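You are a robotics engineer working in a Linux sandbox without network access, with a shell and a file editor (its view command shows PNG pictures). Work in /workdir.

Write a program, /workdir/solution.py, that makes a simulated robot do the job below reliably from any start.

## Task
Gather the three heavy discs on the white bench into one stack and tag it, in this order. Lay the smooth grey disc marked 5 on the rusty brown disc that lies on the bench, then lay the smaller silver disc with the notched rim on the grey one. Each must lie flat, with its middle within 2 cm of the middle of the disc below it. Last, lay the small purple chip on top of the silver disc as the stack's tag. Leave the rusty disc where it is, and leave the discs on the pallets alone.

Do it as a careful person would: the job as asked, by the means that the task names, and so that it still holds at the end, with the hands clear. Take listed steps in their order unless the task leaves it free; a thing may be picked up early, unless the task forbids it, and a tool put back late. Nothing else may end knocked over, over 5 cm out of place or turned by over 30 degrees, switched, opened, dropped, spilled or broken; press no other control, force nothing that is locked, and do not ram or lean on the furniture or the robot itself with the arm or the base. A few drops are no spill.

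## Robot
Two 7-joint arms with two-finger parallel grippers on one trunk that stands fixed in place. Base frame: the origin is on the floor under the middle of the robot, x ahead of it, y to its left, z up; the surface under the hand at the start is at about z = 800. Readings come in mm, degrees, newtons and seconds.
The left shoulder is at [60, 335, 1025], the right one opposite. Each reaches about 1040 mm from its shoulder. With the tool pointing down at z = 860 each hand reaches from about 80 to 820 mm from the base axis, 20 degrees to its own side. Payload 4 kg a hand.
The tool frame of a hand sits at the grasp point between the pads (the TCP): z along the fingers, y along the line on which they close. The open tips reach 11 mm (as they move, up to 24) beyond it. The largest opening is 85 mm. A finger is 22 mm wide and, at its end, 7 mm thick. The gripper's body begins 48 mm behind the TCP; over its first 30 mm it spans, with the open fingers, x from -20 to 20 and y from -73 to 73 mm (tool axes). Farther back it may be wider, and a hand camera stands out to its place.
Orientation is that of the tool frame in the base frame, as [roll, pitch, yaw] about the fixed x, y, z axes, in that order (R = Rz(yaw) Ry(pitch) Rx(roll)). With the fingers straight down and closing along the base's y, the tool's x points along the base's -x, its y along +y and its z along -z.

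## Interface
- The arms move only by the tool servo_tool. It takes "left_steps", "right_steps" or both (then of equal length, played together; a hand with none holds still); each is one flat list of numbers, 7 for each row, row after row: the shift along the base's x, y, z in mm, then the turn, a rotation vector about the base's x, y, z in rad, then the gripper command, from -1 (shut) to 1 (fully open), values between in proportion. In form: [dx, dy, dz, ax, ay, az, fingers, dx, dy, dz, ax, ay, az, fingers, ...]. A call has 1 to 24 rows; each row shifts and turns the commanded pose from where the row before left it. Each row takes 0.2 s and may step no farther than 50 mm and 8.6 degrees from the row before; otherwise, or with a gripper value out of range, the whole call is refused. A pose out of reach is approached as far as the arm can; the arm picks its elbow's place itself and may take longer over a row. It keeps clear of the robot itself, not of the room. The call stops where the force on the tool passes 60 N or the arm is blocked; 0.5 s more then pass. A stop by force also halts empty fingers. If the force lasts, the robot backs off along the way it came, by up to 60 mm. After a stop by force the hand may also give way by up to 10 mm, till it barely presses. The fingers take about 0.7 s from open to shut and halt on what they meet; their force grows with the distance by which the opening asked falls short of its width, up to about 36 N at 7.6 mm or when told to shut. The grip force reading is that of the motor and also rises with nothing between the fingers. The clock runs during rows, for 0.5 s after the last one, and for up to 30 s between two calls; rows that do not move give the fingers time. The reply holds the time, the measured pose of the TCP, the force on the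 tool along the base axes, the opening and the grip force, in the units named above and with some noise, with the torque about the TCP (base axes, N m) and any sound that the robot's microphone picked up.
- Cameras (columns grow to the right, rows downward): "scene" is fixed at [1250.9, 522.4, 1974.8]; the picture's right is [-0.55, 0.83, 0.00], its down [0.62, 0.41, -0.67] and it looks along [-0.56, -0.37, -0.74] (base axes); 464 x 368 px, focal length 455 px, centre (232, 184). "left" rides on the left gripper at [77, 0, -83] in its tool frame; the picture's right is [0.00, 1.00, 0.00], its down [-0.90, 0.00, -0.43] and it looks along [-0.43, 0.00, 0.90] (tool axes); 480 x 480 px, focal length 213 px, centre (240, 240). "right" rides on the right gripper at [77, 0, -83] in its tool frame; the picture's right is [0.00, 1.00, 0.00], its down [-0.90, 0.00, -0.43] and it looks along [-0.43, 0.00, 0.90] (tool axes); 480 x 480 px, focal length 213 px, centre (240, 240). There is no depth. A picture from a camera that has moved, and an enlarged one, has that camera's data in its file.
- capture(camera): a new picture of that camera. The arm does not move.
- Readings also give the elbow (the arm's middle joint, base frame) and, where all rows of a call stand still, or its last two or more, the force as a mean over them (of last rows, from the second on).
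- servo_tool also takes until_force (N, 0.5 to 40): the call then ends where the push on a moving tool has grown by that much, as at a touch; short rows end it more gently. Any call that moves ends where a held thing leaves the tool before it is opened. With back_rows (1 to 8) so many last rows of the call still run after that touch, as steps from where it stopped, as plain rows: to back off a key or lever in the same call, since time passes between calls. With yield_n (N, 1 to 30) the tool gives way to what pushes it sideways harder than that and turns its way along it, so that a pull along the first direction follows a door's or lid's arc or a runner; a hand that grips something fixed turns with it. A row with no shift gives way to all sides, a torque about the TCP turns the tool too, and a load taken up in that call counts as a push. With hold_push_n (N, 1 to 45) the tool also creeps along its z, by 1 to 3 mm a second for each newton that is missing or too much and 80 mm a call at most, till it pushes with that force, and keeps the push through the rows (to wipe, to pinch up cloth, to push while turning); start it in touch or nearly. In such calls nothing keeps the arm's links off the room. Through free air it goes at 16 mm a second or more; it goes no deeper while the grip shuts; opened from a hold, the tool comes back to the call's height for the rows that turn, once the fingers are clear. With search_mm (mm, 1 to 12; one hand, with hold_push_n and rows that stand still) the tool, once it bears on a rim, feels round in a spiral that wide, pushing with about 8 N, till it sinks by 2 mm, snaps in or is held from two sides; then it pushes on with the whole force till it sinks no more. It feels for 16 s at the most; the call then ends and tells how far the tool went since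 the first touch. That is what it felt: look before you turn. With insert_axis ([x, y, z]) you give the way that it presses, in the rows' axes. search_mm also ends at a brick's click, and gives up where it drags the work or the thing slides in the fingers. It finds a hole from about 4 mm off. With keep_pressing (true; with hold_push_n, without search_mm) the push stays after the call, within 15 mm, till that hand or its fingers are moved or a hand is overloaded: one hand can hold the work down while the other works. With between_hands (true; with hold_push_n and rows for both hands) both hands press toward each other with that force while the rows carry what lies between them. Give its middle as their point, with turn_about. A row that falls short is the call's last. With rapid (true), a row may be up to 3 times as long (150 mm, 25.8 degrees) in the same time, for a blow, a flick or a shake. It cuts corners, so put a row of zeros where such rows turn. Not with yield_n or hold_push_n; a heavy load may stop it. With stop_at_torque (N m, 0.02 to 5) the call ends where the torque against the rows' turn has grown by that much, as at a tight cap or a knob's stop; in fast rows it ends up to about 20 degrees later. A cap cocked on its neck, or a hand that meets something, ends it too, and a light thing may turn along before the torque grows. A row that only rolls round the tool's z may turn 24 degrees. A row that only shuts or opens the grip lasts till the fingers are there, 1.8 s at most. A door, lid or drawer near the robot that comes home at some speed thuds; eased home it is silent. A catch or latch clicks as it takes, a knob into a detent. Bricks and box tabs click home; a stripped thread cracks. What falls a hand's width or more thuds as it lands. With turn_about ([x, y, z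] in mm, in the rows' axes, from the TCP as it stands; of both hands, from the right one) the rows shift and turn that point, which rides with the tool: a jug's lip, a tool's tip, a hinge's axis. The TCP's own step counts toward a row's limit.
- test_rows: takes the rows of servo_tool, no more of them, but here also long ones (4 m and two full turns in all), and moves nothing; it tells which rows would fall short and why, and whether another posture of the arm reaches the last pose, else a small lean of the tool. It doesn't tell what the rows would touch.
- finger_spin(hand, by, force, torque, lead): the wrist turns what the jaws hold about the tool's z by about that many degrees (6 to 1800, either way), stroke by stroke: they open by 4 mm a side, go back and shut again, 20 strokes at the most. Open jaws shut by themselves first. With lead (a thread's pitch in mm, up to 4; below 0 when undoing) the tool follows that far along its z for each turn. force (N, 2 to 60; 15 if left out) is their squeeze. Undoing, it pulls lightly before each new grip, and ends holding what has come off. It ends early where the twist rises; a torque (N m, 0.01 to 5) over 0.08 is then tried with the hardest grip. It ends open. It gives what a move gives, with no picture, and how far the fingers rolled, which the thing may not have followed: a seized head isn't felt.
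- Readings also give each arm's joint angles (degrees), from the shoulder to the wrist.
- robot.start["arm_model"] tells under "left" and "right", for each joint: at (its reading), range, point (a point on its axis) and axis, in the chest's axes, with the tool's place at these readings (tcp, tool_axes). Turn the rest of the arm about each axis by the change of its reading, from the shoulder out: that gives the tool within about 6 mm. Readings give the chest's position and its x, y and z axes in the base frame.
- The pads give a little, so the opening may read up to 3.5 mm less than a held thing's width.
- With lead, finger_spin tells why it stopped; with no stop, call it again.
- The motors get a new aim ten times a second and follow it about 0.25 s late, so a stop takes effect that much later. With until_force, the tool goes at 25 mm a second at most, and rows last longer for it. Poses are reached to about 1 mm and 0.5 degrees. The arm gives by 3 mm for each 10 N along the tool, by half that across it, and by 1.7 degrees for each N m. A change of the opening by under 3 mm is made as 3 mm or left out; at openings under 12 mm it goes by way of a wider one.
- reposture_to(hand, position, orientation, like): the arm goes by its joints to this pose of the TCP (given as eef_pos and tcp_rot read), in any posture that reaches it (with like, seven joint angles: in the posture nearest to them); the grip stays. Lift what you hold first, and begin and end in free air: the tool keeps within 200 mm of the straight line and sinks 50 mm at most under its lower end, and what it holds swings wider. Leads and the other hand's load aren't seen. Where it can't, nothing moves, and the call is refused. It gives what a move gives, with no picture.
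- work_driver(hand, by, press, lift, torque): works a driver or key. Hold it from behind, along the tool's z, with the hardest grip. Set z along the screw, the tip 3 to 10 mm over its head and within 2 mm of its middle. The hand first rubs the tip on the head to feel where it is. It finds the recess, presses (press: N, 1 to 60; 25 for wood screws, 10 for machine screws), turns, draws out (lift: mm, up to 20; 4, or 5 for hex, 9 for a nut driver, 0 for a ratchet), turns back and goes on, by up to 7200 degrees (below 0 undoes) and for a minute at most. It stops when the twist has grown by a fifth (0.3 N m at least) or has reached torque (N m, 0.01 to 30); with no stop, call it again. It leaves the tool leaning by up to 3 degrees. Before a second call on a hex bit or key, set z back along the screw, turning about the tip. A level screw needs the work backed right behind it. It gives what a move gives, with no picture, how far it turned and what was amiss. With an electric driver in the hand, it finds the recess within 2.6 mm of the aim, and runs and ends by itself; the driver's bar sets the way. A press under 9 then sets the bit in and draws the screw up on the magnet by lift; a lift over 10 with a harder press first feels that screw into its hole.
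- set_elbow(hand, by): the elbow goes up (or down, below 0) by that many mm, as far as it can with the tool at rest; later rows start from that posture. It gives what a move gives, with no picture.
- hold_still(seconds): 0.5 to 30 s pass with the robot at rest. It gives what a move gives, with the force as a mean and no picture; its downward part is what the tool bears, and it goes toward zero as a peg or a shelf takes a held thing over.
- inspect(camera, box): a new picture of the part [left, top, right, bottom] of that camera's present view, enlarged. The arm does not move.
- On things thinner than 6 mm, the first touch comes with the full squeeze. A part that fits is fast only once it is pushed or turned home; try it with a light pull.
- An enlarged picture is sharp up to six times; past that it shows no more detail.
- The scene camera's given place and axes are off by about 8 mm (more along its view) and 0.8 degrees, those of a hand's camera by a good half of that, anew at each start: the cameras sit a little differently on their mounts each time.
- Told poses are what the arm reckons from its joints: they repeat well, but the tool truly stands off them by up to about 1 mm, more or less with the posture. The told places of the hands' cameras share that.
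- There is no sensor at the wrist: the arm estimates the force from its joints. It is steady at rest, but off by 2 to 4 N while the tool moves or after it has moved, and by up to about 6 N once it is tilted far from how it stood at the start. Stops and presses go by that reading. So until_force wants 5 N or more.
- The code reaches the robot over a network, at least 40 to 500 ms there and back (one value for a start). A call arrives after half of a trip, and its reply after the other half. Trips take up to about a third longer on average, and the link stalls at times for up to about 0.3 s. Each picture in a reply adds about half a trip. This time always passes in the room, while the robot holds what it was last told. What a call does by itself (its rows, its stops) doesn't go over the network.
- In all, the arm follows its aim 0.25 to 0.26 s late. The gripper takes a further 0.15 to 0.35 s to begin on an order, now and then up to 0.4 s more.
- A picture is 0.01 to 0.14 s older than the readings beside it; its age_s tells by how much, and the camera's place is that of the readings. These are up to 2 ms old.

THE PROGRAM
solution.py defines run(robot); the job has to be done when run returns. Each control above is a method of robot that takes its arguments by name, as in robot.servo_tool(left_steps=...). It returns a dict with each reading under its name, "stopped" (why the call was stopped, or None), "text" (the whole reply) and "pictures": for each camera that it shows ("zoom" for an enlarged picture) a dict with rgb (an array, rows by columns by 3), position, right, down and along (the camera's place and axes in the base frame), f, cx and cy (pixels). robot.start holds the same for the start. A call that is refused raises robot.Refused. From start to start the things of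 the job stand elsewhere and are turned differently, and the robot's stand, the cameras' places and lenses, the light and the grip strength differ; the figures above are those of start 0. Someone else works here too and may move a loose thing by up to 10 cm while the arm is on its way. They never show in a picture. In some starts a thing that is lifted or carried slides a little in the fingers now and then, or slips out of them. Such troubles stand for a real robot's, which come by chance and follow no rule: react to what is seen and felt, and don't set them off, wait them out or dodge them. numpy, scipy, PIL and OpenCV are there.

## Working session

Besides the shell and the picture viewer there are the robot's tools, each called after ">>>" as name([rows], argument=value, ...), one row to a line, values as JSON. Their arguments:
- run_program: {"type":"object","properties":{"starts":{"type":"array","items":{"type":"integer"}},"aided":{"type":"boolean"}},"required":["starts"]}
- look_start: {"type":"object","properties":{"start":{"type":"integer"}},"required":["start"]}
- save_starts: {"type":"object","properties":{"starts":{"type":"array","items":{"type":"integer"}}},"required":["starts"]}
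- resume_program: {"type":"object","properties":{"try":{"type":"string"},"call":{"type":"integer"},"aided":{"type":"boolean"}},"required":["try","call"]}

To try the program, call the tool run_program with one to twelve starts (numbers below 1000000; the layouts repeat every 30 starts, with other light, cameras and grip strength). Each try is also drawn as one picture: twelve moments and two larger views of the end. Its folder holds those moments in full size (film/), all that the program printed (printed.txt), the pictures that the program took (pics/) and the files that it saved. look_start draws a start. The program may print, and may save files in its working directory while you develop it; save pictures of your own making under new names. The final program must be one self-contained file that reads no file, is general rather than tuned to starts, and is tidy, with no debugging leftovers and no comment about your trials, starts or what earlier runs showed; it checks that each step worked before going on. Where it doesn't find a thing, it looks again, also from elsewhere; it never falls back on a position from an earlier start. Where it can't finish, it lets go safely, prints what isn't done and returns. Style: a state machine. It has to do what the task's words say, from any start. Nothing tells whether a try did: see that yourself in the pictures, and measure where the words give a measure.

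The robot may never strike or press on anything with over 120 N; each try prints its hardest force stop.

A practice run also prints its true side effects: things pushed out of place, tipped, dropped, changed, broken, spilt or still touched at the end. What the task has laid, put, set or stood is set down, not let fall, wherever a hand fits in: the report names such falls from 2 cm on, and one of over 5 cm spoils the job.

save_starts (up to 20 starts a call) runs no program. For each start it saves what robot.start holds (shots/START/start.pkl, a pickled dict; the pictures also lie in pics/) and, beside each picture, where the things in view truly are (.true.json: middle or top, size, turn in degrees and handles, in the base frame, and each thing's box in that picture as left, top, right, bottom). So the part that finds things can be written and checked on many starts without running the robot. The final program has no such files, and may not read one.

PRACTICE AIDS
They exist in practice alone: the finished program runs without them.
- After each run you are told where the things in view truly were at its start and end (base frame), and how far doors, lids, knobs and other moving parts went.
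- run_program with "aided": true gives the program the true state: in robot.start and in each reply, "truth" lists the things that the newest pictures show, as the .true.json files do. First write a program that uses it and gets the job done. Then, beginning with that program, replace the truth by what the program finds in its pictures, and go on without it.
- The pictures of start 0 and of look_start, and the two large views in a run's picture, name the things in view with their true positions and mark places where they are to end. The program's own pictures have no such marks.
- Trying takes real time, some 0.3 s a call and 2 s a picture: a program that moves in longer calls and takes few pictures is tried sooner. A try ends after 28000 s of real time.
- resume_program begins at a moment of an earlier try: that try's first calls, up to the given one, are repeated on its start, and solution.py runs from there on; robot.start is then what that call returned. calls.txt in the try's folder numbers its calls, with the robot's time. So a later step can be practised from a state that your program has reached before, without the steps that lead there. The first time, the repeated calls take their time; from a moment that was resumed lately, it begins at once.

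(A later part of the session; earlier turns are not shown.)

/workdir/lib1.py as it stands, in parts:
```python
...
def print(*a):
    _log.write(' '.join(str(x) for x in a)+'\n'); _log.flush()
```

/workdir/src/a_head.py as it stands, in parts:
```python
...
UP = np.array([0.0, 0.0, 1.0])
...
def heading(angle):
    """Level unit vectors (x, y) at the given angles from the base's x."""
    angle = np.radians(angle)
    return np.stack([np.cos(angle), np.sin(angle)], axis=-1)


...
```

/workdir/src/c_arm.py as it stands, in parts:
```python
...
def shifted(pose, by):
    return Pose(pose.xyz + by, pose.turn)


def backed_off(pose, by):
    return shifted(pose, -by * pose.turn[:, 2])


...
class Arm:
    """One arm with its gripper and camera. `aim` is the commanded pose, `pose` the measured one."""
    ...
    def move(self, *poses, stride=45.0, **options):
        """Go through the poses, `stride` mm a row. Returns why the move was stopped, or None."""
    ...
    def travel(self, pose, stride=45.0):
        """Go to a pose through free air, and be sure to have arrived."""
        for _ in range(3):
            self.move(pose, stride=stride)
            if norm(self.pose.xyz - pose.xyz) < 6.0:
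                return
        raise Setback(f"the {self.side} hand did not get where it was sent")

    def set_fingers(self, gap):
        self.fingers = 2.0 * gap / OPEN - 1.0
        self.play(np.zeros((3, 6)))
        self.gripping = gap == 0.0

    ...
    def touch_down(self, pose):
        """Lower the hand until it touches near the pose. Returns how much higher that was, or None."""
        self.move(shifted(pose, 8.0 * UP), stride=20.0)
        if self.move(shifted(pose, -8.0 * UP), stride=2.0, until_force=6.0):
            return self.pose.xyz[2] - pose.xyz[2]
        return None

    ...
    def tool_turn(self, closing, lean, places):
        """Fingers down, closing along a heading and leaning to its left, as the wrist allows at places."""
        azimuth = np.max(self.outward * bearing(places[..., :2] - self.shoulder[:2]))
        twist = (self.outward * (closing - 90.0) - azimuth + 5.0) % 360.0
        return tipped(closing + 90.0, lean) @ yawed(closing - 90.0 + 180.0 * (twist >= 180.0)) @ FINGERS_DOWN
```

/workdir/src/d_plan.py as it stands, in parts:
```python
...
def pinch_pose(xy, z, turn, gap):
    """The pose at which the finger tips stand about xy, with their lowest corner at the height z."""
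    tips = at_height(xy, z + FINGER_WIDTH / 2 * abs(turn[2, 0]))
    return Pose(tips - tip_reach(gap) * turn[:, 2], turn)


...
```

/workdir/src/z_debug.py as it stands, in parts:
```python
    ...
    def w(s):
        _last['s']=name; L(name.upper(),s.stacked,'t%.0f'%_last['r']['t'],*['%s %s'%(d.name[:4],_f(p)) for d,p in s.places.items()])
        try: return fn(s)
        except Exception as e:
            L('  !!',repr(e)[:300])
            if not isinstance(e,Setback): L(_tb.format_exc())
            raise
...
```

```bash
cd /workdir; ls runs | tail -20; ls runs/021_start68; cat runs/021_start68/printed.txt; tail -n 80 runs/021_start68/log.txt | cut -c1-220
```

```text
018_start1
019_start1
020_start1
020_start21
020_start23
020_start35
020_start39
020_start46
021_start60
021_start62
021_start63
021_start64
021_start66
021_start67
021_start68
021_start70
021_start71
021_start72
021_start73
021_start75
calls.txt
film
film.png
log.txt
pics
printed.txt
solution.py
views.pkl
Setback: the fingers did not close on the chip.
Setback: the fingers did not close on the chip.
The discs are stacked and tagged.
      saw silv 0.87 517,-108 err -0.6,-0.7,0.0
      r t175 p 522.9,-52.3,851.6 e -0.2,0.3,-0.1 er -0.1,0.0,0.1 F 0,1,1 T -0.2,0.1,-0.1 g 76.4/0 q -2,76,-93,81,77,95,95 
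      r t177 p 522.9,-52.2,819.6 e -0.2,0.4,-0.1 er -0.1,0.0,0.1 F -0,1,1 T -0.1,-0.1,0.1 g 76.4/0 q -3,79,-90,83,79,92,94 
      r t179 p 523.0,-51.7,819.6 e 0.1,0.5,0.0 er -0.2,-0.2,0.1 F -0,-0,1 T 0.2,-0.2,0.2 g 61.6/30 q -2,79,-90,82,79,92,94 
      r t183 p 521.1,-65.3,861.6 e -0.8,-0.9,-2.9 er 0.6,0.2,-0.2 F 1,1,-22 T 0.8,-0.0,-0.2 g 61.2/29 q -15,81,-101,92,79,85,95 
      r t187 p 528.3,5.8,862.8 e -0.9,-1.0,-1.7 er 0.4,0.5,-0.4 F 1,1,-20 T 0.6,-0.0,-0.0 g 61.6/30 q -5,81,-100,84,80,85,93 
      r t188 p 528.3,5.8,862.8 e -0.9,-1.0,-1.7 er 0.4,0.5,-0.5 F 1,1,-20 T 0.6,-0.0,-0.0 g 61.6/30 q -5,81,-100,84,80,85,93 
      r t190 p 526.8,7.8,856.2 e -0.8,1.2,2.6 er -1.0,0.4,0.0 F 2,4,-14 T -0.1,0.1,0.2 g 61.2/30 q -3,80,-98,83,80,86,93 
      r t192 p 526.9,7.7,856.0 e -0.7,1.1,2.4 er -1.3,0.4,0.0 F 0,1,-1 T -0.2,-0.0,0.0 g 76.0/0 q -3,80,-98,82,80,86,93 
    look 21 right 524,-14,949 q -5,72,-103,78,73,93,96 | ste 540,115,828 t0 | rus 535,119,809 t0 | tur 522,-42,829 t14 | pla 700,369,801 t0
      saw grey 0.84 541,114 err 0.6,-1.0,-1.0
      saw silv 0.81 522,-41 err -0.3,-0.6,-0.1
SLIDE 2 t195 rust 535,116 grey 541,114 silv 522,-41
    plan right side -97 lean 0 21 0.2
    look 22 right 512,-122,920 q -21,76,-107,93,73,91,97 | ste 540,115,828 t0 | rus 535,119,809 t0 | tur 522,-42,829 t14 | pla 700,369,801 t0
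      saw silv 0.91 523,-41 err 0.7,-1.3,-0.2
      r t200 p 515.2,-107.3,859.4 e 0.2,0.2,-0.1 er 0.3,0.2,-0.3 F -0,-0,1 T -0.1,-0.1,-0.0 g 76.0/0 q -20,82,-102,96,79,87,94 
      r t202 p 515.6,-100.4,828.7 e -0.3,-0.6,0.2 er -0.2,-0.2,0.0 F 0,1,0 T -0.1,0.0,-0.0 g 76.0/0 q -19,83,-99,98,82,84,94 
      r t204 p 515.7,-100.2,829.0 e 0.1,0.2,0.3 er 0.2,-0.0,0.0 F 1,1,0 T 0.1,0.1,-0.1 g 62.0/30 q -19,83,-99,98,82,84,94 
      r t208 p 516.0,-97.6,856.2 e -0.3,-1.3,-5.8 er -0.4,0.3,-0.2 F 0,-2,-13 T -0.1,-0.0,-0.3 g 61.6/29 q -10,77,-96,88,77,95,93 
      r t212 p 533.9,60.1,859.9 e -0.3,-0.8,1.6 er 0.1,0.1,-0.5 F 1,-5,-4 T 0.1,-0.0,-0.1 g 61.6/29 q 14,78,-92,61,80,97,96 
      r t214 p 534.1,61.1,860.0 e -0.1,0.2,1.7 er 0.1,0.1,-0.3 F 2,-2,-4 T -0.6,0.0,-0.3 g 61.6/29 q 14,78,-92,61,80,97,97 
      r t214 p 534.0,61.5,860.1 e -0.4,0.3,2.7 er 0.4,0.1,-0.3 F -1,-6,-4 T 0.9,-0.4,-0.1 g 61.6/29 q 14,78,-92,61,80,97,97 
      r t217 p 534.1,61.6,860.5 e -0.3,0.4,3.1 er 0.6,0.1,-0.3 F 0,0,1 T -0.0,0.0,-0.1 g 76.4/0 q 14,78,-92,61,80,97,97 
    look 23 right 533,61,956 q 17,69,-91,52,73,103,102 | ste 540,116,828 t0 | rus 535,119,809 t0 | tur 540,118,845 t0 | pla 700,369,801 t0
      saw silv 0.90 541,117 err 1.2,-1.0,-1.0
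PICK_CHIP 3 t220 rust 535,116 grey 541,114 silv 541,117
    look 24 left 706,368,906 q -21,66,-66,46,56,91,49 | ste 540,116,828 t0 | rus 535,119,809 t0 | tur 540,118,845 t0 | pla 700,369,801 t0
      chip ('0.92', '702,369', 800.0, np.float64(114.0), ('2,0', 1))
      l t231 p 702.1,369.3,878.4 e 0.1,0.3,-0.4 er -0.2,0.0,0.2 F 0,1,-1 T -0.1,0.0,-0.1 g 58.0/0 q -23,67,-65,50,56,87,45 
      l t232 p 702.5,369.3,826.5 e 0.5,0.3,-0.3 er -0.3,0.1,0.2 F 1,-0,-0 T -0.0,0.1,-0.0 g 58.0/0 q -24,70,-64,54,58,82,43 
      l t234 p 702.1,368.8,819.4 e 0.1,-0.2,8.6 er 0.1,0.0,-0.1 F 1,-1,1 T 0.1,0.2,0.1 g 58.0/0 q -24,70,-63,54,58,82,43 stopped in row 8 (left hand): the force on the tool changed by as much as was asked; the commanded 
      l t235 p 701.7,368.9,822.8 e -0.3,-0.1,-0.2 er 0.1,0.1,-0.1 F 1,1,-0 T -0.0,0.1,-0.1 g 58.0/0 q -24,70,-63,54,58,82,43 
      l t237 p 702.4,369.4,826.6 e 0.7,0.5,3.8 er -0.1,-0.1,-0.0 F -0,-0,5 T 0.1,-0.0,-0.1 g 0.0/20 q -24,70,-63,54,58,82,43 
  !! Setback('the fingers did not close on the chip')
RECOVER 3 t237 rust 535,116 grey 541,114 silv 541,117
      l t238 p 701.3,369.0,877.4 e -1.1,-0.4,-44.2 er -0.0,0.1,-0.1 F 1,0,0 T 0.1,0.3,-0.1 g 0.0/24 q -23,66,-64,50,55,87,45 stopped in row 3 (left hand): the held thing left the tool; the commanded pose is now the measu
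SURVEY 3 t242 rust 535,116 grey 541,114 silv 541,117
    look 25 left 490,301,1151 q -47,41,-110,83,53,99,130 | ste 540,116,828 t0 | rus 535,119,809 t0 | tur 540,118,845 t0 | pla 704,371,801 t0
    look 26 right 490,-299,1150 q -50,36,-104,83,47,94,135 | ste 540,116,828 t0 | rus 535,119,809 t0 | tur 540,118,845 t0 | pla 704,371,801 t0
      chip ('0.76', '705,370', 800.0, np.float64(111.0), ('1,-1', -2))
      chip None
      bench 376.0 chip 0.76 705,370
CALIBRATE 3 t249 rust 535,116 grey 541,114 silv 541,117
PICK_CHIP 3 t249 rust 535,116 grey 541,114 silv 541,117
    look 27 left 705,369,905 q -20,63,-57,46,48,88,52 | ste 540,116,828 t0 | rus 535,119,809 t0 | tur 540,118,845 t0 | pla 704,371,801 t0
      chip ('0.92', '706,371', 800.0, np.float64(114.0), ('2,0', 1))
      l t259 p 706.4,371.1,879.0 e 0.4,0.1,0.2 er 0.1,0.1,0.2 F 0,-0,-0 T 0.1,0.1,0.1 g 58.4/0 q -21,65,-57,48,50,85,48 
      l t260 p 706.5,371.9,826.4 e 0.5,0.9,-0.4 er 0.1,0.0,-0.3 F 1,2,0 T -0.3,0.1,-0.0 g 58.4/0 q -22,68,-55,52,50,79,47 
      l t262 p 705.8,370.8,819.3 e -0.2,-0.2,8.5 er 0.1,0.1,0.2 F 2,0,0 T -0.0,0.4,-0.1 g 58.4/0 q -22,68,-54,53,50,78,46 stopped in row 8 (left hand): the force on the tool changed by as much as was asked; the commanded
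      l t263 p 705.7,371.0,822.7 e -0.3,0.0,-0.2 er 0.1,0.1,0.2 F 1,-0,-0 T 0.1,0.2,-0.0 g 58.4/0 q -22,68,-55,53,50,79,46 
      l t265 p 706.4,371.2,826.7 e 0.7,0.2,4.0 er -0.0,-0.4,-0.4 F 1,1,6 T -0.0,0.2,-0.0 g 0.0/20 q -22,67,-55,53,50,78,46 
  !! Setback('the fingers did not close on the chip')
RECOVER 3 t265 rust 535,116 grey 541,114 silv 541,117
      l t266 p 705.7,370.8,870.9 e -0.2,-0.4,-50.8 er -0.0,0.1,-0.0 F 1,0,-2 T 0.0,0.2,-0.1 g 0.0/25 q -21,64,-55,50,48,83,48 stopped in row 3 (left hand): the held thing left the tool; the commanded pose is now the meas
SURVEY 3 t270 rust 535,116 grey 541,114 silv 541,117
    look 28 left 489,301,1150 q -50,36,-104,83,47,94,135 | ste 540,116,828 t0 | rus 535,119,809 t0 | tur 540,118,845 t0 | pla 713,374,801 t0
    look 29 right 490,-299,1150 q -50,36,-104,82,47,94,135 | ste 540,116,828 t0 | rus 535,119,809 t0 | tur 540,118,845 t0 | pla 713,374,801 t0
      chip ('0.76', '715,374', 800.0, np.float64(111.0), ('2,0', -2))
      chip None
      bench 376.0 chip 0.76 715,374
CALIBRATE 3 t278 rust 535,116 grey 541,114 silv 541,117
PICK_CHIP 3 t278 rust 535,116 grey 541,114 silv 541,117
    look 30 left 715,373,905 q -19,64,-56,42,48,89,54 | ste 540,116,828 t0 | rus 535,119,809 t0 | tur 540,118,845 t0 | pla 713,374,801 t0
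      chip ('0.92', '715,375', 800.0, np.float64(114.0), ('2,1', 1))
      l t287 p 715.0,375.1,878.9 e 0.0,0.1,0.1 er 0.0,-0.1,0.1 F 1,0,-1 T -0.1,0.1,0.0 g 58.4/0 q -20,65,-55,46,48,86,50 
      l t289 p 715.1,375.1,826.8 e 0.1,0.1,-0.0 er 0.1,0.1,0.1 F 3,0,-1 T -0.1,0.4,-0.1 g 58.4/0 q -21,69,-55,49,50,81,48 
      l t291 p 715.0,375.2,819.3 e 0.0,0.2,8.5 er 0.1,0.1,0.0 F 2,1,0 T -0.0,0.3,0.1 g 58.4/0 q -21,69,-54,50,50,80,48 stopped in row 7 (left hand): the force on the tool changed by as much as was asked; the commanded po
      l t292 p 715.3,374.8,822.4 e 0.3,-0.2,-0.5 er 0.1,0.1,0.0 F 1,0,-1 T -0.0,0.2,-0.0 g 58.4/0 q -21,69,-54,49,50,80,48 
      l t293 p 715.4,374.9,822.7 e 0.1,0.1,0.3 er 0.0,0.0,0.1 F 2,-0,-2 T 0.1,0.2,-0.0 g 40.0/30 q -21,69,-54,49,50,80,48 
LAY_CHIP 3 t293 rust 535,116 grey 541,114 silv 541,117
      l t297 p 565.6,153.6,883.9 e -0.2,0.1,-0.1 er -0.0,-0.2,-0.3 F 1,1,-1 T -0.1,0.1,0.0 g 40.0/30 q -9,52,-57,80,45,72,14 
      l t298 p 565.4,153.6,881.4 e -0.4,0.1,-0.6 er 0.1,-0.2,-0.3 F 0,0,-1 T 0.0,0.2,0.1 g 40.0/29 q -9,52,-57,80,45,71,14 
      l t300 p 565.9,153.3,875.9 e 0.1,-0.2,9.9 er 0.1,-0.2,-0.3 F -0,-0,0 T 0.1,0.1,0.1 g 40.0/30 q -9,52,-57,81,45,71,14 stopped in row 7 (left hand): the force on the tool changed by as much as was asked; the commande
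      l t301 p 566.0,153.4,875.9 e 0.1,0.1,-0.3 er -0.1,-0.0,-0.0 F -0,-1,0 T 0.1,0.1,0.1 g 40.0/30 q -9,52,-57,81,45,71,14 
      l t302 p 566.0,153.4,875.9 e 0.1,0.1,-0.3 er -0.1,-0.0,-0.0 F 0,-0,0 T 0.1,0.0,0.1 g 54.8/0 q -9,52,-57,81,45,71,14 
    look 31 left 565,153,971 q -9,47,-60,72,40,82,19 | ste 540,116,828 t0 | rus 535,119,809 t0 | tur 540,118,845 t0 | pla 565,154,854 t0
      chip ('0.92', '567,154', 852.0, np.float64(114.0), ('2,0', 1))
FINISH 3 t306 rust 535,116 grey 541,114 silv 541,117
RECOVER 3 t306 rust 535,116 grey 541,114 silv 541,117
```

```bash
cd /workdir; cat src/z_debug.py; cat sm.py; cat vv.py; cat mc.py
```

```text
# ================= debug harness
import pickle as _pk, time as _tm, traceback as _tb
_log=open('log.txt','w')
def L(*a): _log.write(' '.join(str(x) for x in a)+'\n'); _log.flush()
_f=lambda v,n=0:','.join('%.*f'%(n,x) for x in np.ravel(v))
_NAMES={'rusty disc':'rusty disc','grey disc':'steel disc','silver disc':'turned disc'}
_T={}; _VIEWS=[]; _last={}
def _truth(r):
    for t in r.get('truth') or []:
        if t['centre'][0]<900 and t['name'] in (*_NAMES.values(),'plastic chip'): t.setdefault('tilt',0); _T[t['name']]=t
_note=Arm.note
def note(s,reply):
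    _last['r']=reply; aim=getattr(s,'aim',None); r=_note(s,reply)
    if aim is not None and (s.gripping or r or s.pose.xyz[2]<890):
        L('      %s t%.0f p %s e %s er %s F %s T %s g %.1f/%.0f q %s'%(s.side[0],reply['t'],_f(s.pose.xyz,1),_f(s.pose.xyz-aim.xyz,1),_f(Rotation.from_matrix(s.pose.turn@aim.turn.T).as_rotvec(degrees=True),1),_f(s.force),_f(reply[s.side+'_torque'],1),s.gap,reply[s.side+'_finger_force'],_f(reply[s.side+'_joint angles'])),(r or '')[:110])
        if PEEK and s.gripping:
            _truth(s.robot.capture(camera='scene')); L('         truth',*['%s %s t%s'%(k[:3],_f(t['centre']),t['tilt']) for k,t in _T.items()])
    return r
Arm.note=note
def look(s):
    r=s.robot.capture(camera=s.side); _truth(r); v=View(r['pictures'][s.side],s.mount)
    _VIEWS.append(dict(pic=r['pictures'][s.side],side=s.side,mount=s.mount,truth=dict(_T),state=_last.get('s')))
    L('    look',len(_VIEWS)-1,s.side,_f(s.pose.xyz),'q',_f(_last['r'][s.side+'_joint angles']),*['| %s %s t%s'%(k[:3],_f(t['centre']),t['tilt']) for k,t in _T.items()]); return v
Arm.look=look
_track=Job.track_disc
def track_disc(s,view,disc):
    r=_track(s,view,disc); t=_T.get(_NAMES[disc.name])
    if r:
        lie=resting(disc,r.xy,s.stack_for(disc)); c=lie.base+lie.turn[:,2]*disc.height/2
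        L('      saw',disc.name[:4],'%.2f'%r.score,_f(r.xy),'err',t and _f(c-t['centre'],1))
    else: L('      MISS',disc.name)
    return r
Job.track_disc=track_disc
_sc=Job.search_chip
def search_chip(s,*a):
    r=_sc(s,*a); t=_T.get('plastic chip')
    L('      chip',r and ('%.2f'%r.score,_f(r.xy),r.z,r.yaw,t and (_f(r.xy-t['centre'][:2]),round(float(wrap(2*(r.yaw-t['yaw']))/2))))); return r
Job.search_chip=search_chip
_sb=Job.search_bench
def search_bench(s,views):
    r=_sb(s,views); L('      bench',s.edge,*['%s %s'%(k[:4],v and '%.2f %s'%(v.score,_f(v.xy))) for k,v in r.items()]); return r
Job.search_bench=search_bench
_fm=fit_mount
def fit_mount(*a):
    m,sc=_fm(*a); L('      mount',_f(m[:3],1),_f(np.degrees(m[3:]),2),'scatter %.2f'%sc); return m,sc
_take=Job.take
def take(s,plan):
    if plan: L('    plan',plan.grip.arm.side,'side %.0f lean %.0f'%(plan.grip.side,np.degrees(np.arcsin(norm(plan.grip.turn[:2,2])))),plan.count,'%.1f'%plan.cost)
    return _take(s,plan)
Job.take=take
def _wrap(name):
    fn=getattr(Job,name)
    def w(s):
        _last['s']=name; L(name.upper(),s.stacked,'t%.0f'%_last['r']['t'],*['%s %s'%(d.name[:4],_f(p)) for d,p in s.places.items()])
        try: return fn(s)
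        except Exception as e:
            L('  !!',repr(e)[:300])
            if not isinstance(e,Setback): L(_tb.format_exc())
            raise
    w.__name__=name; setattr(Job,name,w)
for _n in 'survey calibrate stage lean slide centre pick_chip lay_chip recover finish'.split(): _wrap(_n)
_run=run
def run(robot):
    _truth(robot.start)
    try: _run(robot)
    finally: _pk.dump(_VIEWS,open('views.pkl','wb'))
import sys,glob,re
for pat in sys.argv[1:]:
  for d in sorted(glob.glob(f'runs/{pat}*')):
    L=open(d+'/log.txt').read().split('\n'); out=[]; errs=[]; sc=[]; grip=[]; cal=False
    for l in L:
        m=re.match(r'([A-Z_]+) (\d) t(\d+)',l)
        if m:
            if m[1]!='CALIBRATE': out.append(m[1][:4].lower()+(m[2] if m[1]=='STAGE' else ''))
            cal=m[1]=='CALIBRATE'; t=m[3]
        elif l.startswith('    plan'): w=l.split(); out[-1]+='(%s%s)'%(w[1][0],w[5] if w[5]!='0' else '')
        elif 'held thi' in l: out.append('SLIP')
        elif l.startswith('  !!'): out.append('!!'+l[13:75])
        elif 'MISS' in l: out.append('MISS')
        elif 'stopped' in l and 'force on t' not in l: out.append('STOP:'+l.split('hand):')[-1][:30])
        elif 'saw' in l and not cal:
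            w=l.split(); sc.append((float(w[2]),w[1]))
            if w[-1]!='None': e=[float(x) for x in w[-1].split(',')]; errs.append((round((e[0]**2+e[1]**2)**.5,1),w[1]))
        m=re.search(r'g (6\d|7[01])\.\d/(\d+)',l)
        if m and int(m[2])>5: grip.append(int(m[2]))
    print(d[5:],'t',t,'grip',grip and sorted(grip)[len(grip)//2],'err',sorted(errs)[-2:],'score',sorted(sc)[:2]); print('    ',*out)
import sys,pickle,glob,numpy as np
from PIL import Image,ImageDraw
ims=[]
for a in sys.argv[2:]:
    run,ks=a.split(':'); V=pickle.load(open(glob.glob(f'runs/{run}')[0]+'/views.pkl','rb'))
    for k in ks.split(','):
        im=Image.fromarray(V[int(k)]['pic']['rgb']); ImageDraw.Draw(im).text((4,4),f'{run}:{k}',fill=(255,255,0)); ims.append(im)
c=int(sys.argv[1]); M=Image.new('RGB',(480*c,480*((len(ims)+c-1)//c)))
for k,i in enumerate(ims): M.paste(i,(k%c*480,k//c*480))
M.save('pics/m.png')
import pickle,json,time,sys
from multiprocessing import Pool
exec(''.join(open(f'src/{f}.py').read() for f in ('a_head','b_vision','c_arm','d_plan')))
EDGE=[420,470,420,470,420,470,370,420,370,470,420,420,420,470,370,470,470,420,420,370,370,470,420,470,420,420,420,370,470,370]
class Rb: start=pickle.load(open('shots/0/start.pkl','rb'))
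arms=[Arm(Rb,'left'),Arm(Rb,'right')]
def one(a):
    s,mv=a; rng=np.random.default_rng(s); s%=30
    T={t['name']:t for t in json.load(open(f'shots/{s}/pics/000_scene.true.json'))['things']}
    RAD={'steel disc':96.5,'rusty disc':94.5,'turned disc':87.,'plastic chip':32.}
    P={k:np.array(T[k]['centre'][:2]) for k in RAD}; E=EDGE[s]
    for _ in range(200 if mv in RAD else 0):
        q=P[mv]+rng.uniform(50,100)*heading(rng.uniform(0,360))
        if E+.6*RAD[mv]+10<q[0]<E+400-.6*RAD[mv] and all(norm(q-P[k])>RAD[k]+RAD[mv]+3 for k in RAD if k!=mv): P[mv]=q; break
    for k in P: P[k]=P[k]+rng.normal(0,3,2)
    E=E+rng.uniform(-7,7); chip=Stack(P['plastic chip'],32.,3.); out=[]; worst=0; bad=False
    for disc,xy,stack,others in ((GREY,P['steel disc'],Stack(P['rusty disc'],94.5,18.),[chip,Stack(P['turned disc'],87.,16.)]),(SILVER,P['turned disc'],Stack(P['rusty disc']+rng.normal(0,3,2),96.5,36.),[chip])):
        for k in range(10):
            d=norm(xy-stack.xy)
            if d<8: break
            if d<stack.radius: c=drag_course(disc,np.array([xy,stack.xy]),stack.height); p=choose_grip(arms,disc,c,np.arange(0,360,15.)); n='CEN'
            elif d<stack.radius+disc.radius-5: c=slide_course(disc,xy,stack); p=plan_slide(arms,disc,xy,stack,others); n='SL'
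            else:
                here=plan_lean(arms,disc,xy,stack,others,E); st=plan_staging(arms,disc,xy,stack,others,E)
                if here and (not st or here.cost<st.cost+.8): p=here; c=lean_course(disc,xy,stack,p.grip.side); n='LEAN'
                elif st: c=drag_course(disc,st.path,0); p=choose_grip(arms,disc,c,np.arange(0,360,15.),[stack,*others]); n='DR'
                else: p=None;n='stage'
            if not p: out.append(n+' NONE'); bad=True; break
            lean=np.degrees(np.arcsin(norm(p.grip.turn[:2,2]))); t=p.grip.arm.strain(p.grip.pose(c.lies),c.pulls)[:p.count].max()
            out.append('%s%s%s'%(n,'/l%.0f'%lean if lean>1 else '','/t%.1f'%t if t>35 else '')); bad|=(n in('LEAN','SL') and lean>15) or t>36.3 or k>5
            xy=c.lies.base[p.count-1,:2]+rng.normal(0,2,2)
    try: plan_chip(arms,Chip(1,P['plastic chip'],800.,T['plastic chip']['yaw']),Stack(P['rusty disc'],87.,52.))
    except Setback: out.append('CHIP NONE'); bad=True
    if bad: print(s,mv[:5],P.get(mv,np.zeros(1)).round(),round(E),*out,flush=True)
if __name__=='__main__':
    with Pool(2) as p: p.map(one,[(s,m) for m in sys.argv[2:] for s in range(int(sys.argv[1]))],chunksize=2)
```

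```bash
cd /workdir; for d in runs/01[5-9]* runs/02*; do [ -f $d/log.txt ] && python3 - $d <<'E'
import sys,re
L=open(sys.argv[1]+'/log.txt').read().split('\n')
for i,l in enumerate(L):
    if l.startswith('PICK_CHIP'):
        blk=[]
        for m in L[i+1:]:
            if re.match('[A-Z]',m): break
            blk.append(m)
        rows=[b for b in blk if re.match(r'\s+[lr] t',b)]
        ch=[b for b in blk if 'chip (' in b]
        if len(rows)>=3:
            def z(r): w=r.split(); return w[3].split(',')[2], w[9].split(',')[2], w[13]
            print(sys.argv[1][5:],rows[-1].split()[0],rows[-1].split()[3],ch and ch[0].split('(')[-1],*[z(r) for r in rows[-3:]],'FAIL' if any('!!' in b for b in blk) else '')
E
done; grep -n "" runs/021_start68/calls.txt | tail -60 | cut -c1-150
```

```text
015_start23 l 712.5,443.2,822.3 '-1,-1', 0)) ('819.2', '2', '58.5/0') ('822.2', '1', '58.5/0') ('822.3', '2', '39.9/27') 
015_start25 l 647.1,604.7,822.8 '-1,-1', -1)) ('819.6', '1', '58.1/0') ('822.7', '-1', '58.1/0') ('822.8', '-1', '39.9/22') 
015_start28 l 535.4,524.7,824.2 '-2,1', 1)) ('819.3', '1', '58.4/0') ('823.1', '-1', '58.4/0') ('824.2', '1', '0.0/32') FAIL
015_start28 l 514.6,440.4,823.1 '-2,1', 1)) ('819.3', '2', '58.4/0') ('822.9', '0', '58.4/0') ('823.1', '0', '40.0/40') 
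015_start28 l 563.7,339.0,823.2 '-1,1', 0)) ('819.1', '2', '58.4/0') ('823.1', '-2', '58.4/0') ('823.2', '-2', '40.0/39') 
015_start28 l 571.8,312.7,823.0 '-2,0', 2)) ('819.5', '-0', '58.4/0') ('822.4', '-3', '58.4/0') ('823.0', '-3', '40.0/40') 
015_start5 l 554.2,350.4,822.4 '0,-2', -1)) ('819.1', '2', '58.3/0') ('822.2', '-1', '58.3/0') ('822.4', '-1', '40.0/44') 
020_start1 l 677.9,552.8,824.1 '1,2', -1)) ('819.6', '0', '58.1/0') ('822.4', '-1', '58.1/0') ('824.1', '1', '0.0/18') FAIL
020_start1 l 644.9,594.0,822.9 '1,1', 0)) ('819.4', '0', '58.5/0') ('822.8', '-1', '58.5/0') ('822.9', '-1', '40.1/21') 
020_start21 l 524.3,410.7,824.1 '2,0', 0)) ('819.4', '3', '58.4/0') ('822.4', '1', '58.4/0') ('824.1', '4', '0.0/21') FAIL
020_start21 l 602.2,366.1,822.7 '1,1', 1)) ('819.6', '2', '58.4/0') ('822.5', '0', '58.0/0') ('822.7', '1', '40.0/27') 
020_start23 l 712.6,442.9,823.8 '-1,-1', 0)) ('819.1', '0', '58.5/1') ('822.4', '-1', '57.9/0') ('823.8', '2', '0.0/22') FAIL
020_start23 l 645.7,506.0,822.3 '-2,-2', 2)) ('819.2', '1', '58.5/0') ('822.1', '0', '58.5/0') ('822.3', '0', '39.9/27') 
020_start35 l 555.7,353.8,823.7 '2,2', -1)) ('820.4', '0', '58.3/0') ('823.9', '-1', '58.3/0') ('823.7', '-0', '40.0/42') 
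020_start39 l 519.5,376.1,822.9 '0,1', 1)) ('819.6', '2', '58.4/0') ('822.9', '-0', '58.4/0') ('822.9', '-0', '39.9/40') 
020_start46 l 513.2,276.8,824.0 '1,-1', 1)) ('820.9', '0', '58.3/0') ('823.7', '-0', '58.3/0') ('824.0', '0', '40.0/22') 
021_start60 l 473.8,446.4,823.1 '-2,-1', -1)) ('819.7', '0', '58.5/0') ('822.7', '-1', '58.5/0') ('823.1', '1', '39.9/32') 
021_start62 l 764.1,475.3,823.9 '0,2', -1)) ('820.6', '3', '58.4/1') ('823.8', '0', '58.4/0') ('823.9', '0', '40.0/38') 
021_start63 l 700.6,505.2,822.6 '-1,1', 1)) ('819.1', '3', '58.4/1') ('822.3', '2', '58.4/0') ('822.6', '2', '40.0/43') 
021_start64 l 714.7,551.7,826.6 '-2,0', -1)) ('819.2', '-1', '58.4/0') ('822.9', '-3', '58.4/0') ('826.6', '3', '0.0/24') FAIL
021_start64 l 714.8,556.4,821.3 '-2,1', 0)) ('816.7', '-0', '68.3/0') ('820.4', '-2', '68.3/0') ('821.3', '3', '50.2/34') 
021_start66 l 607.5,410.3,823.9 '-2,0', -1)) ('819.2', '3', '58.0/0') ('823.0', '1', '58.0/0') ('823.9', '3', '0.0/23') FAIL
021_start66 l 664.1,441.8,822.8 '-2,0', 1)) ('819.4', '2', '58.4/0') ('822.5', '0', '58.4/0') ('822.8', '-0', '40.0/32') 
021_start67 l 574.0,362.1,823.2 '1,-2', -1)) ('819.3', '1', '58.1/0') ('822.4', '-0', '58.1/0') ('823.2', '-1', '40.2/38') 
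021_start68 l 702.4,369.4,826.6 '2,0', 1)) ('819.4', '1', '58.0/0') ('822.8', '-0', '58.0/0') ('826.6', '5', '0.0/20') FAIL
021_start68 l 706.4,371.2,826.7 '2,0', 1)) ('819.3', '0', '58.4/0') ('822.7', '-0', '58.4/0') ('826.7', '6', '0.0/20') FAIL
021_start68 l 715.4,374.9,822.7 '2,1', 1)) ('819.3', '0', '58.4/0') ('822.4', '-1', '58.4/0') ('822.7', '-2', '40.0/30') 
021_start70 l 638.3,432.7,822.3 '-2,1', -1)) ('818.9', '1', '58.4/0') ('822.5', '-1', '58.0/0') ('822.3', '-1', '40.0/35') 
021_start70 l 614.0,273.6,822.6 '-2,2', 0)) ('818.9', '2', '58.4/1') ('822.0', '-0', '58.0/0') ('822.6', '-1', '40.0/35') 
021_start71 l 647.9,430.7,822.8 '-1,-1', 1)) ('819.1', '0', '58.2/0') ('822.4', '-0', '58.2/0') ('822.8', '-1', '40.0/28') 
021_start71 l 640.7,415.8,823.2 '-1,-1', 0)) ('819.3', '2', '58.2/0') ('822.8', '-0', '58.2/0') ('823.2', '0', '40.0/27') 
021_start72 l 756.7,334.5,823.9 '-2,-1', 0)) ('820.5', '1', '58.3/0') ('823.6', '-0', '58.3/0') ('823.9', '0', '40.1/22') 
021_start73 l 560.9,368.6,823.5 '-1,2', 1)) ('819.8', '3', '58.1/0') ('823.5', '1', '58.1/0') ('823.5', '1', '40.1/26') 
021_start75 l 760.8,207.3,824.4 '0,0', 0)) ('821.2', '2', '58.3/0') ('824.3', '-1', '58.3/0') ('824.4', '-1', '40.0/38') 
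116:116 212.3 s servo_tool
117:117 213.5 s servo_tool
118:118 214.4 s servo_tool
119:119 216.8 s servo_tool
120:120 218.4 s servo_tool
121:121 219.9 s servo_tool
122:122 220.0 s capture
123:123 224.5 s servo_tool
124:124 227.6 s servo_tool
125:125 227.6 s capture
126:126 230.0 s servo_tool
127:127 230.9 s servo_tool
128:128 232.3 s servo_tool
129:129 234.4 s servo_tool
130:130 235.4 s servo_tool
131:131 237.3 s servo_tool
132:132 238.3 s servo_tool
133:133 239.5 s servo_tool
134:134 241.6 s servo_tool
135:135 245.6 s servo_tool
136:136 245.6 s capture
137:137 247.5 s servo_tool
138:138 249.3 s servo_tool
139:139 249.4 s capture
140:140 252.4 s servo_tool
141:141 255.3 s servo_tool
142:142 255.4 s capture
143:143 257.7 s servo_tool
144:144 258.6 s servo_tool
145:145 260.2 s servo_tool
146:146 262.4 s servo_tool
147:147 263.3 s servo_tool
148:148 265.2 s servo_tool
149:149 266.2 s servo_tool
150:150 267.5 s servo_tool
151:151 269.9 s servo_tool
152:152 273.8 s servo_tool
153:153 273.9 s capture
154:154 275.7 s servo_tool
155:155 277.6 s servo_tool
156:156 277.6 s capture
157:157 280.8 s servo_tool
158:158 283.9 s servo_tool
159:159 283.9 s capture
160:160 286.3 s servo_tool
161:161 287.2 s servo_tool
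162:162 288.6 s servo_tool
163:163 290.6 s servo_tool
164:164 291.5 s servo_tool
165:165 293.3 s servo_tool
166:166 296.8 s servo_tool
167:167 297.8 s servo_tool
168:168 299.7 s servo_tool
169:169 300.6 s servo_tool
170:170 302.2 s servo_tool
171:171 303.7 s servo_tool
172:172 305.5 s servo_tool
173:173 305.5 s capture
174:174 308.9 s servo_tool
175:175 309.9 s servo_tool
```

```bash
cd /workdir; cat src/a_head.py src/b_vision.py src/c_arm.py src/d_plan.py src/e_job.py > solution.py; cat >> solution.py <<'E'

def run(robot):
    arm=Arm(robot,'left'); rng=np.random.default_rng(1)
    def truth():
        r=robot.capture(camera='left')
        t=[t for t in r['truth'] if t['name']=='plastic chip'][0]
        return np.array(t['centre'][:2]),t['yaw'],t
    xy0,yaw0,t=truth(); print(t)
    for rep in range(4):
      for dz in (0.4,0.0,-0.5,-1.0,1.0):
        xy,yaw,t=truth()
        closing=yaw+90+rng.uniform(-2,2); e=rng.uniform(-3,3); xy=xy+e*heading(closing)
        turn=arm.tool_turn(closing,0,xy)
        arm.set_fingers(58)
        pose=pinch_pose(xy,800,turn,58)
        arm.travel(backed_off(pose,30))
        level=arm.touch_down(pose); zt=arm.pose.xyz[2]
        arm.move(pinch_pose(xy,800+level+dz,turn,40)); z0=arm.pose.xyz[2]
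        tilt=Rotation.from_matrix(arm.pose.turn@turn.T).as_rotvec(degrees=True)
        arm.set_fingers(0.0)
        s='dz %.1f e %.1f touch %.1f z0 %.1f z1 %.1f F %.1f gap %.1f tilt %s'%(dz,e,zt,z0,arm.pose.xyz[2],arm.force[2],arm.gap,tilt.round(1))
        if arm.gap>30:
            p=pinch_pose(xy0,800,arm.tool_turn(yaw0+90,0,xy0),40)
            arm.move(shifted(arm.pose,10*UP),shifted(p,10*UP),stride=20); s+=' lifted %.1f'%arm.gap
            arm.touch_down(p); s+=' down %.1f'%arm.pose.xyz[2]
            arm.set_fingers(58)
        arm.gripping=False
        arm.move(backed_off(arm.pose,60))
        print(s)
E
```

```text
(no output)
```

>>> resume_program(try="021_start68", call=125, aided=true)

```text
start 68: the program ran to its end; ended at 502 s after 217 calls; force stops 0; side effects: none; picture: runs/022_start68/film.png
truly, at the start (base frame, mm): steel disc middle [558.0, -161.0, 809.0], turned 15.0 degrees; rusty disc middle [534.0, 118.0, 809.0], turned -149.0 degrees; turned disc middle [544.0, -480.0, 808.0], turned 113.0 degrees; plastic chip middle [700.0, 369.0, 801.0], turned 113.0 degrees
truly, at the end (base frame, mm): steel disc middle [540.0, 116.0, 828.0], turned 13.0 degrees; rusty disc middle [535.0, 119.0, 809.0], turned -149.0 degrees; turned disc middle [540.0, 118.0, 845.0], turned 110.0 degrees; plastic chip middle [710.0, 374.0, 801.0], turned 113.0 degrees; lot card middle [430.0, -680.0, 800.0], its own corners [[389.0, -619.0, 800.0], [395.0, -745.0, 800.0], [471.0, -742.0, 800.0], [464.0, -615.0, 801.0]], 100% lying open; demagnetiser switch middle [659.0, -661.0, 839.0], turned to 8.0 degrees (shut 8.0, open -8.0); ink pad middle [550.0, -690.0, 808.0], turned 0.0 degrees; steel disc middle [950.0, 42.0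, 828.0], turned -57.0 degrees; rusty disc middle [950.0, 42.0, 809.0], turned -157.0 degrees
truly, parts that move: demagnetiser switch turns from 8 (shut) to -8 (open) degrees: 8 at the start, 8 to 8 on the way, 8 at the end
{'name': 'plastic chip', 'centre': [700.0, 369.0, 801.0], 'size': [50.0, 40.0, 3.0], 'yaw': 113.0, 'tilt': 0, 'foot_top_z': [800.0, 803.0]}
dz 0.4 e 2.7 touch 819.3 z0 823.0 z1 823.2 F -0.2 gap 40.0 tilt [-0.1 -0.   0.5] lifted 40.0 down 822.9
dz 0.0 e 2.7 touch 819.4 z0 822.6 z1 826.7 F 6.2 gap 0.0 tilt [ 0.1 -0.2 -0.4]
dz -0.5 e -0.5 touch 819.1 z0 821.4 z1 822.6 F 0.7 gap 40.0 tilt [ 0.  -0.   0.1] lifted 40.0 down 822.5
dz -1.0 e -0.5 touch 819.3 z0 821.6 z1 822.8 F 1.3 gap 40.4 tilt [-0.   0.  -0.3] lifted 40.4 down 822.6
dz 1.0 e -2.8 touch 819.2 z0 823.3 z1 826.6 F 6.1 gap 0.0 tilt [-0.   0.3  0. ]
dz 0.4 e 0.2 touch 819.2 z0 822.7 z1 823.0 F -0.2 gap 40.0 tilt [-0.  -0.2 -0. ] lifted 40.0 down 822.8
dz 0.0 e 1.7 touch 819.3 z0 822.5 z1 822.6 F -1.3 gap 40.0 tilt [-0.   0.1 -0. ] lifted 40.0 down 822.7
dz -0.5 e -0.3 touch 819.5 z0 821.5 z1 822.7 F 1.3 gap 40.0 tilt [ 0.  -0.1 -0.3] lifted 40.0 down 822.7
dz -1.0 e -0.6 touch 819.6 z0 821.4 z1 822.6 F 1.3 gap 40.0 tilt [-0.   0.1 -0.2] lifted 40.0 down 822.8
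dz 1.0 e -1.4 touch 819.3 z0 823.7 z1 826.6 F 4.8 gap 0.0 tilt [ 0.  -0.1 -0.1]
dz 0.4 e -1.3 touch 819.5 z0 822.6 z1 822.9 F -0.2 gap 40.0 tilt [ 0.4  0.1 -0. ] lifted 40.0 down 823.1
dz 0.0 e 2.9 touch 819.1 z0 822.5 z1 822.6 F -0.2 gap 40.0 tilt [-0.1 -0.  -0. ] lifted 40.0 down 822.6
dz -0.5 e 1.3 touch 819.3 z0 821.6 z1 822.7 F 0.8 gap 40.0 tilt [-0.2  0.   0.1] lifted 40.0 down 823.0
dz -1.0 e -1.3 touch 819.2 z0 821.4 z1 822.7 F 1.1 gap 40.0 tilt [0.1 0.  0. ] lifted 40.0 down 822.8
dz 1.0 e 2.8 touch 819.5 z0 823.8 z1 826.5 F 5.2 gap 0.0 tilt [ 0.  -0.1 -0. ]
dz 0.4 e -2.3 touch 819.5 z0 822.4 z1 826.8 F 5.1 gap 0.0 tilt [-0.1  0.2  0. ]
dz 0.0 e 1.7 touch 819.4 z0 822.1 z1 822.5 F 1.0 gap 40.0 tilt [-0.  -0.4  0. ] lifted 40.0 down 822.8
dz -0.5 e 2.5 touch 819.7 z0 821.6 z1 822.6 F 2.5 gap 40.0 tilt [-0.2 -0.4  0. ] lifted 40.0 down 822.6
dz -1.0 e 0.2 touch 819.5 z0 821.6 z1 822.7 F 1.8 gap 40.0 tilt [ 0.2 -0.2  0.2] lifted 40.0 down 822.8
dz 1.0 e -2.6 touch 819.4 z0 823.1 z1 826.7 F 4.9 gap 0.0 tilt [-0.1 -0.1  0.3]
```

```bash
cd /workdir; sed -i 's/for dz in (0.4,0.0,-0.5,-1.0,1.0):/for dz in (-0.8,-1.5,-2.2):/; s/for rep in range(4):/for e0 in (3,-3,4.5,-4.5,6,-6):/; s/e=rng.uniform(-3,3)/e=e0/' solution.py; tail -30 solution.py | head -12
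```

```text
    print(job.report())

def run(robot):
    arm=Arm(robot,'left'); rng=np.random.default_rng(1)
    def truth():
        r=robot.capture(camera='left')
        t=[t for t in r['truth'] if t['name']=='plastic chip'][0]
        return np.array(t['centre'][:2]),t['yaw'],t
    xy0,yaw0,t=truth(); print(t)
    for e0 in (3,-3,4.5,-4.5,6,-6):
      for dz in (-0.8,-1.5,-2.2):
        xy,yaw,t=truth()
```

>>> resume_program(try="021_start68", call=125, aided=true)

```text
start 68: the program ran to its end; ended at 494 s after 213 calls; force stops 0; side effects: none; picture: runs/023_start68/film.png
truly, at the start (base frame, mm): steel disc middle [558.0, -161.0, 809.0], turned 15.0 degrees; rusty disc middle [534.0, 118.0, 809.0], turned -149.0 degrees; turned disc middle [544.0, -480.0, 808.0], turned 113.0 degrees; plastic chip middle [700.0, 369.0, 801.0], turned 113.0 degrees
truly, at the end (base frame, mm): steel disc middle [540.0, 116.0, 828.0], turned 13.0 degrees; rusty disc middle [535.0, 119.0, 809.0], turned -149.0 degrees; turned disc middle [540.0, 118.0, 845.0], turned 110.0 degrees; plastic chip middle [699.0, 369.0, 801.0], turned 113.0 degrees; lot card middle [430.0, -680.0, 800.0], its own corners [[389.0, -619.0, 800.0], [395.0, -745.0, 800.0], [471.0, -742.0, 800.0], [464.0, -615.0, 801.0]], 100% lying open; demagnetiser switch middle [659.0, -661.0, 839.0], turned to 8.0 degrees (shut 8.0, open -8.0); ink pad middle [550.0, -690.0, 808.0], turned 0.0 degrees; steel disc middle [950.0, 42.0, 828.0], turned -57.0 degrees; rusty disc middle [950.0, 42.0, 809.0], turned -157.0 degrees
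truly, parts that move: demagnetiser switch turns from 8 (shut) to -8 (open) degrees: 8 at the start, 8 to 8 on the way, 8 at the end
{'name': 'plastic chip', 'centre': [700.0, 369.0, 801.0], 'size': [50.0, 40.0, 3.0], 'yaw': 113.0, 'tilt': 0, 'foot_top_z': [800.0, 803.0]}
dz -0.8 e 3.0 touch 819.4 z0 821.9 z1 822.6 F 1.9 gap 40.0 tilt [ 0.2 -0.1  0.5] lifted 40.0 down 822.5
dz -1.5 e 3.0 touch 819.2 z0 821.3 z1 822.7 F 3.3 gap 40.0 tilt [ 0.  -0.1  0.2] lifted 40.0 down 822.6
dz -2.2 e 3.0 touch 819.2 z0 820.4 z1 822.4 F 4.7 gap 40.0 tilt [ 0.1 -0.2 -0.2] lifted 40.0 down 822.7
dz -0.8 e -3.0 touch 819.2 z0 821.5 z1 822.5 F 1.4 gap 40.0 tilt [ 0.  -0.1 -0.2] lifted 40.0 down 822.5
dz -1.5 e -3.0 touch 819.3 z0 820.4 z1 822.8 F 0.8 gap 40.0 tilt [-0.1 -0.  -0.3] lifted 40.0 down 822.7
dz -2.2 e -3.0 touch 819.5 z0 820.5 z1 822.6 F 3.4 gap 40.0 tilt [ 0.  -0.  -0.4] lifted 40.0 down 822.9
dz -0.8 e 4.5 touch 819.2 z0 821.6 z1 826.6 F 5.5 gap 0.0 tilt [ 0.1  0.  -0.1]
dz -1.5 e 4.5 touch 819.2 z0 820.5 z1 822.4 F 2.6 gap 40.0 tilt [-0.  0. -0.] lifted 40.0 down 822.6
dz -2.2 e 4.5 touch 819.3 z0 820.7 z1 822.6 F 3.8 gap 40.0 tilt [-0.   0.1 -0.3] lifted 40.0 down 822.6
dz -0.8 e -4.5 touch 819.3 z0 821.5 z1 822.6 F 2.5 gap 40.0 tilt [ 0.  -0.1 -0.1] lifted 40.0 down 822.6
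dz -1.5 e -4.5 touch 819.2 z0 820.2 z1 822.6 F 1.9 gap 40.0 tilt [ 0.  -0.1 -0.4] lifted 40.0 down 822.7
dz -2.2 e -4.5 touch 819.4 z0 820.7 z1 822.6 F 3.7 gap 40.0 tilt [-0.   0.1 -0.1] lifted 40.0 down 822.7
dz -0.8 e 6.0 touch 819.3 z0 821.5 z1 822.6 F 3.2 gap 40.4 tilt [-0.   0.1  0.1] lifted 40.4 down 822.6
dz -1.5 e 6.0 touch 819.2 z0 821.0 z1 822.4 F 2.3 gap 40.0 tilt [-0.2  0.   0.3] lifted 40.0 down 822.5
dz -2.2 e 6.0 touch 819.6 z0 819.8 z1 822.5 F 3.7 gap 40.0 tilt [-0.3 -0.1  0.2] lifted 40.0 down 822.7
dz -0.8 e -6.0 touch 819.5 z0 821.5 z1 822.7 F 1.0 gap 40.0 tilt [-0.4  0.1  0.3] lifted 40.0 down 822.9
dz -1.5 e -6.0 touch 819.3 z0 820.7 z1 822.6 F 1.6 gap 40.0 tilt [-0.3 -0.   0.2] lifted 40.0 down 822.9
dz -2.2 e -6.0 touch 819.5 z0 820.2 z1 822.6 F 3.8 gap 40.0 tilt [-0.1  0.1  0.2] lifted 40.0 down 822.5
```

```bash
cd /workdir; cat mc.txt; python3 - <<'E'
import json,numpy as np
for s in range(30):
    T=json.load(open(f'shots/{s}/pics/000_scene.true.json'))['things']
    c=[t for t in T if t['name']=='plastic chip'][0]
    out=[]
    for t in T:
        if t is c or 'centre' not in t: continue
        d=np.hypot(*(np.array(t['centre'][:2])-c['centre'][:2]))
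        if d<260 and t['centre'][2]>795: out.append((round(d),t['name'],[round(x) for x in t.get('size',[])]))
    print(s,c['centre'][:2],*sorted(out)[:2])
E
```

```text
finished
0 [476.0, 447.0]
1 [677.0, 551.0]
2 [767.0, 471.0]
3 [702.0, 504.0]
4 [716.0, 552.0]
5 [554.0, 352.0]
6 [609.0, 410.0]
7 [573.0, 364.0]
8 [700.0, 369.0]
9 [520.0, 375.0]
10 [640.0, 432.0]
11 [649.0, 432.0]
12 [761.0, 332.0]
13 [562.0, 367.0] (205, 'rusty disc', [189, 189, 18])
14 [591.0, 318.0] (207, 'rusty disc', [189, 189, 18])
15 [762.0, 204.0] (206, 'rusty disc', [189, 189, 18])
16 [511.0, 275.0]
17 [481.0, 551.0]
18 [730.0, 379.0]
19 [535.0, 421.0]
20 [489.0, 416.0] (213, 'rusty disc', [189, 189, 18])
21 [522.0, 411.0] (242, 'rusty disc', [189, 189, 18])
22 [494.0, 348.0]
23 [714.0, 444.0]
24 [489.0, 562.0]
25 [648.0, 606.0] (145, 'bore plug', [54, 54, 115])
26 [517.0, 357.0] (225, 'rusty disc', [189, 189, 18])
27 [511.0, 489.0]
28 [537.0, 523.0]
29 [583.0, 518.0]
```

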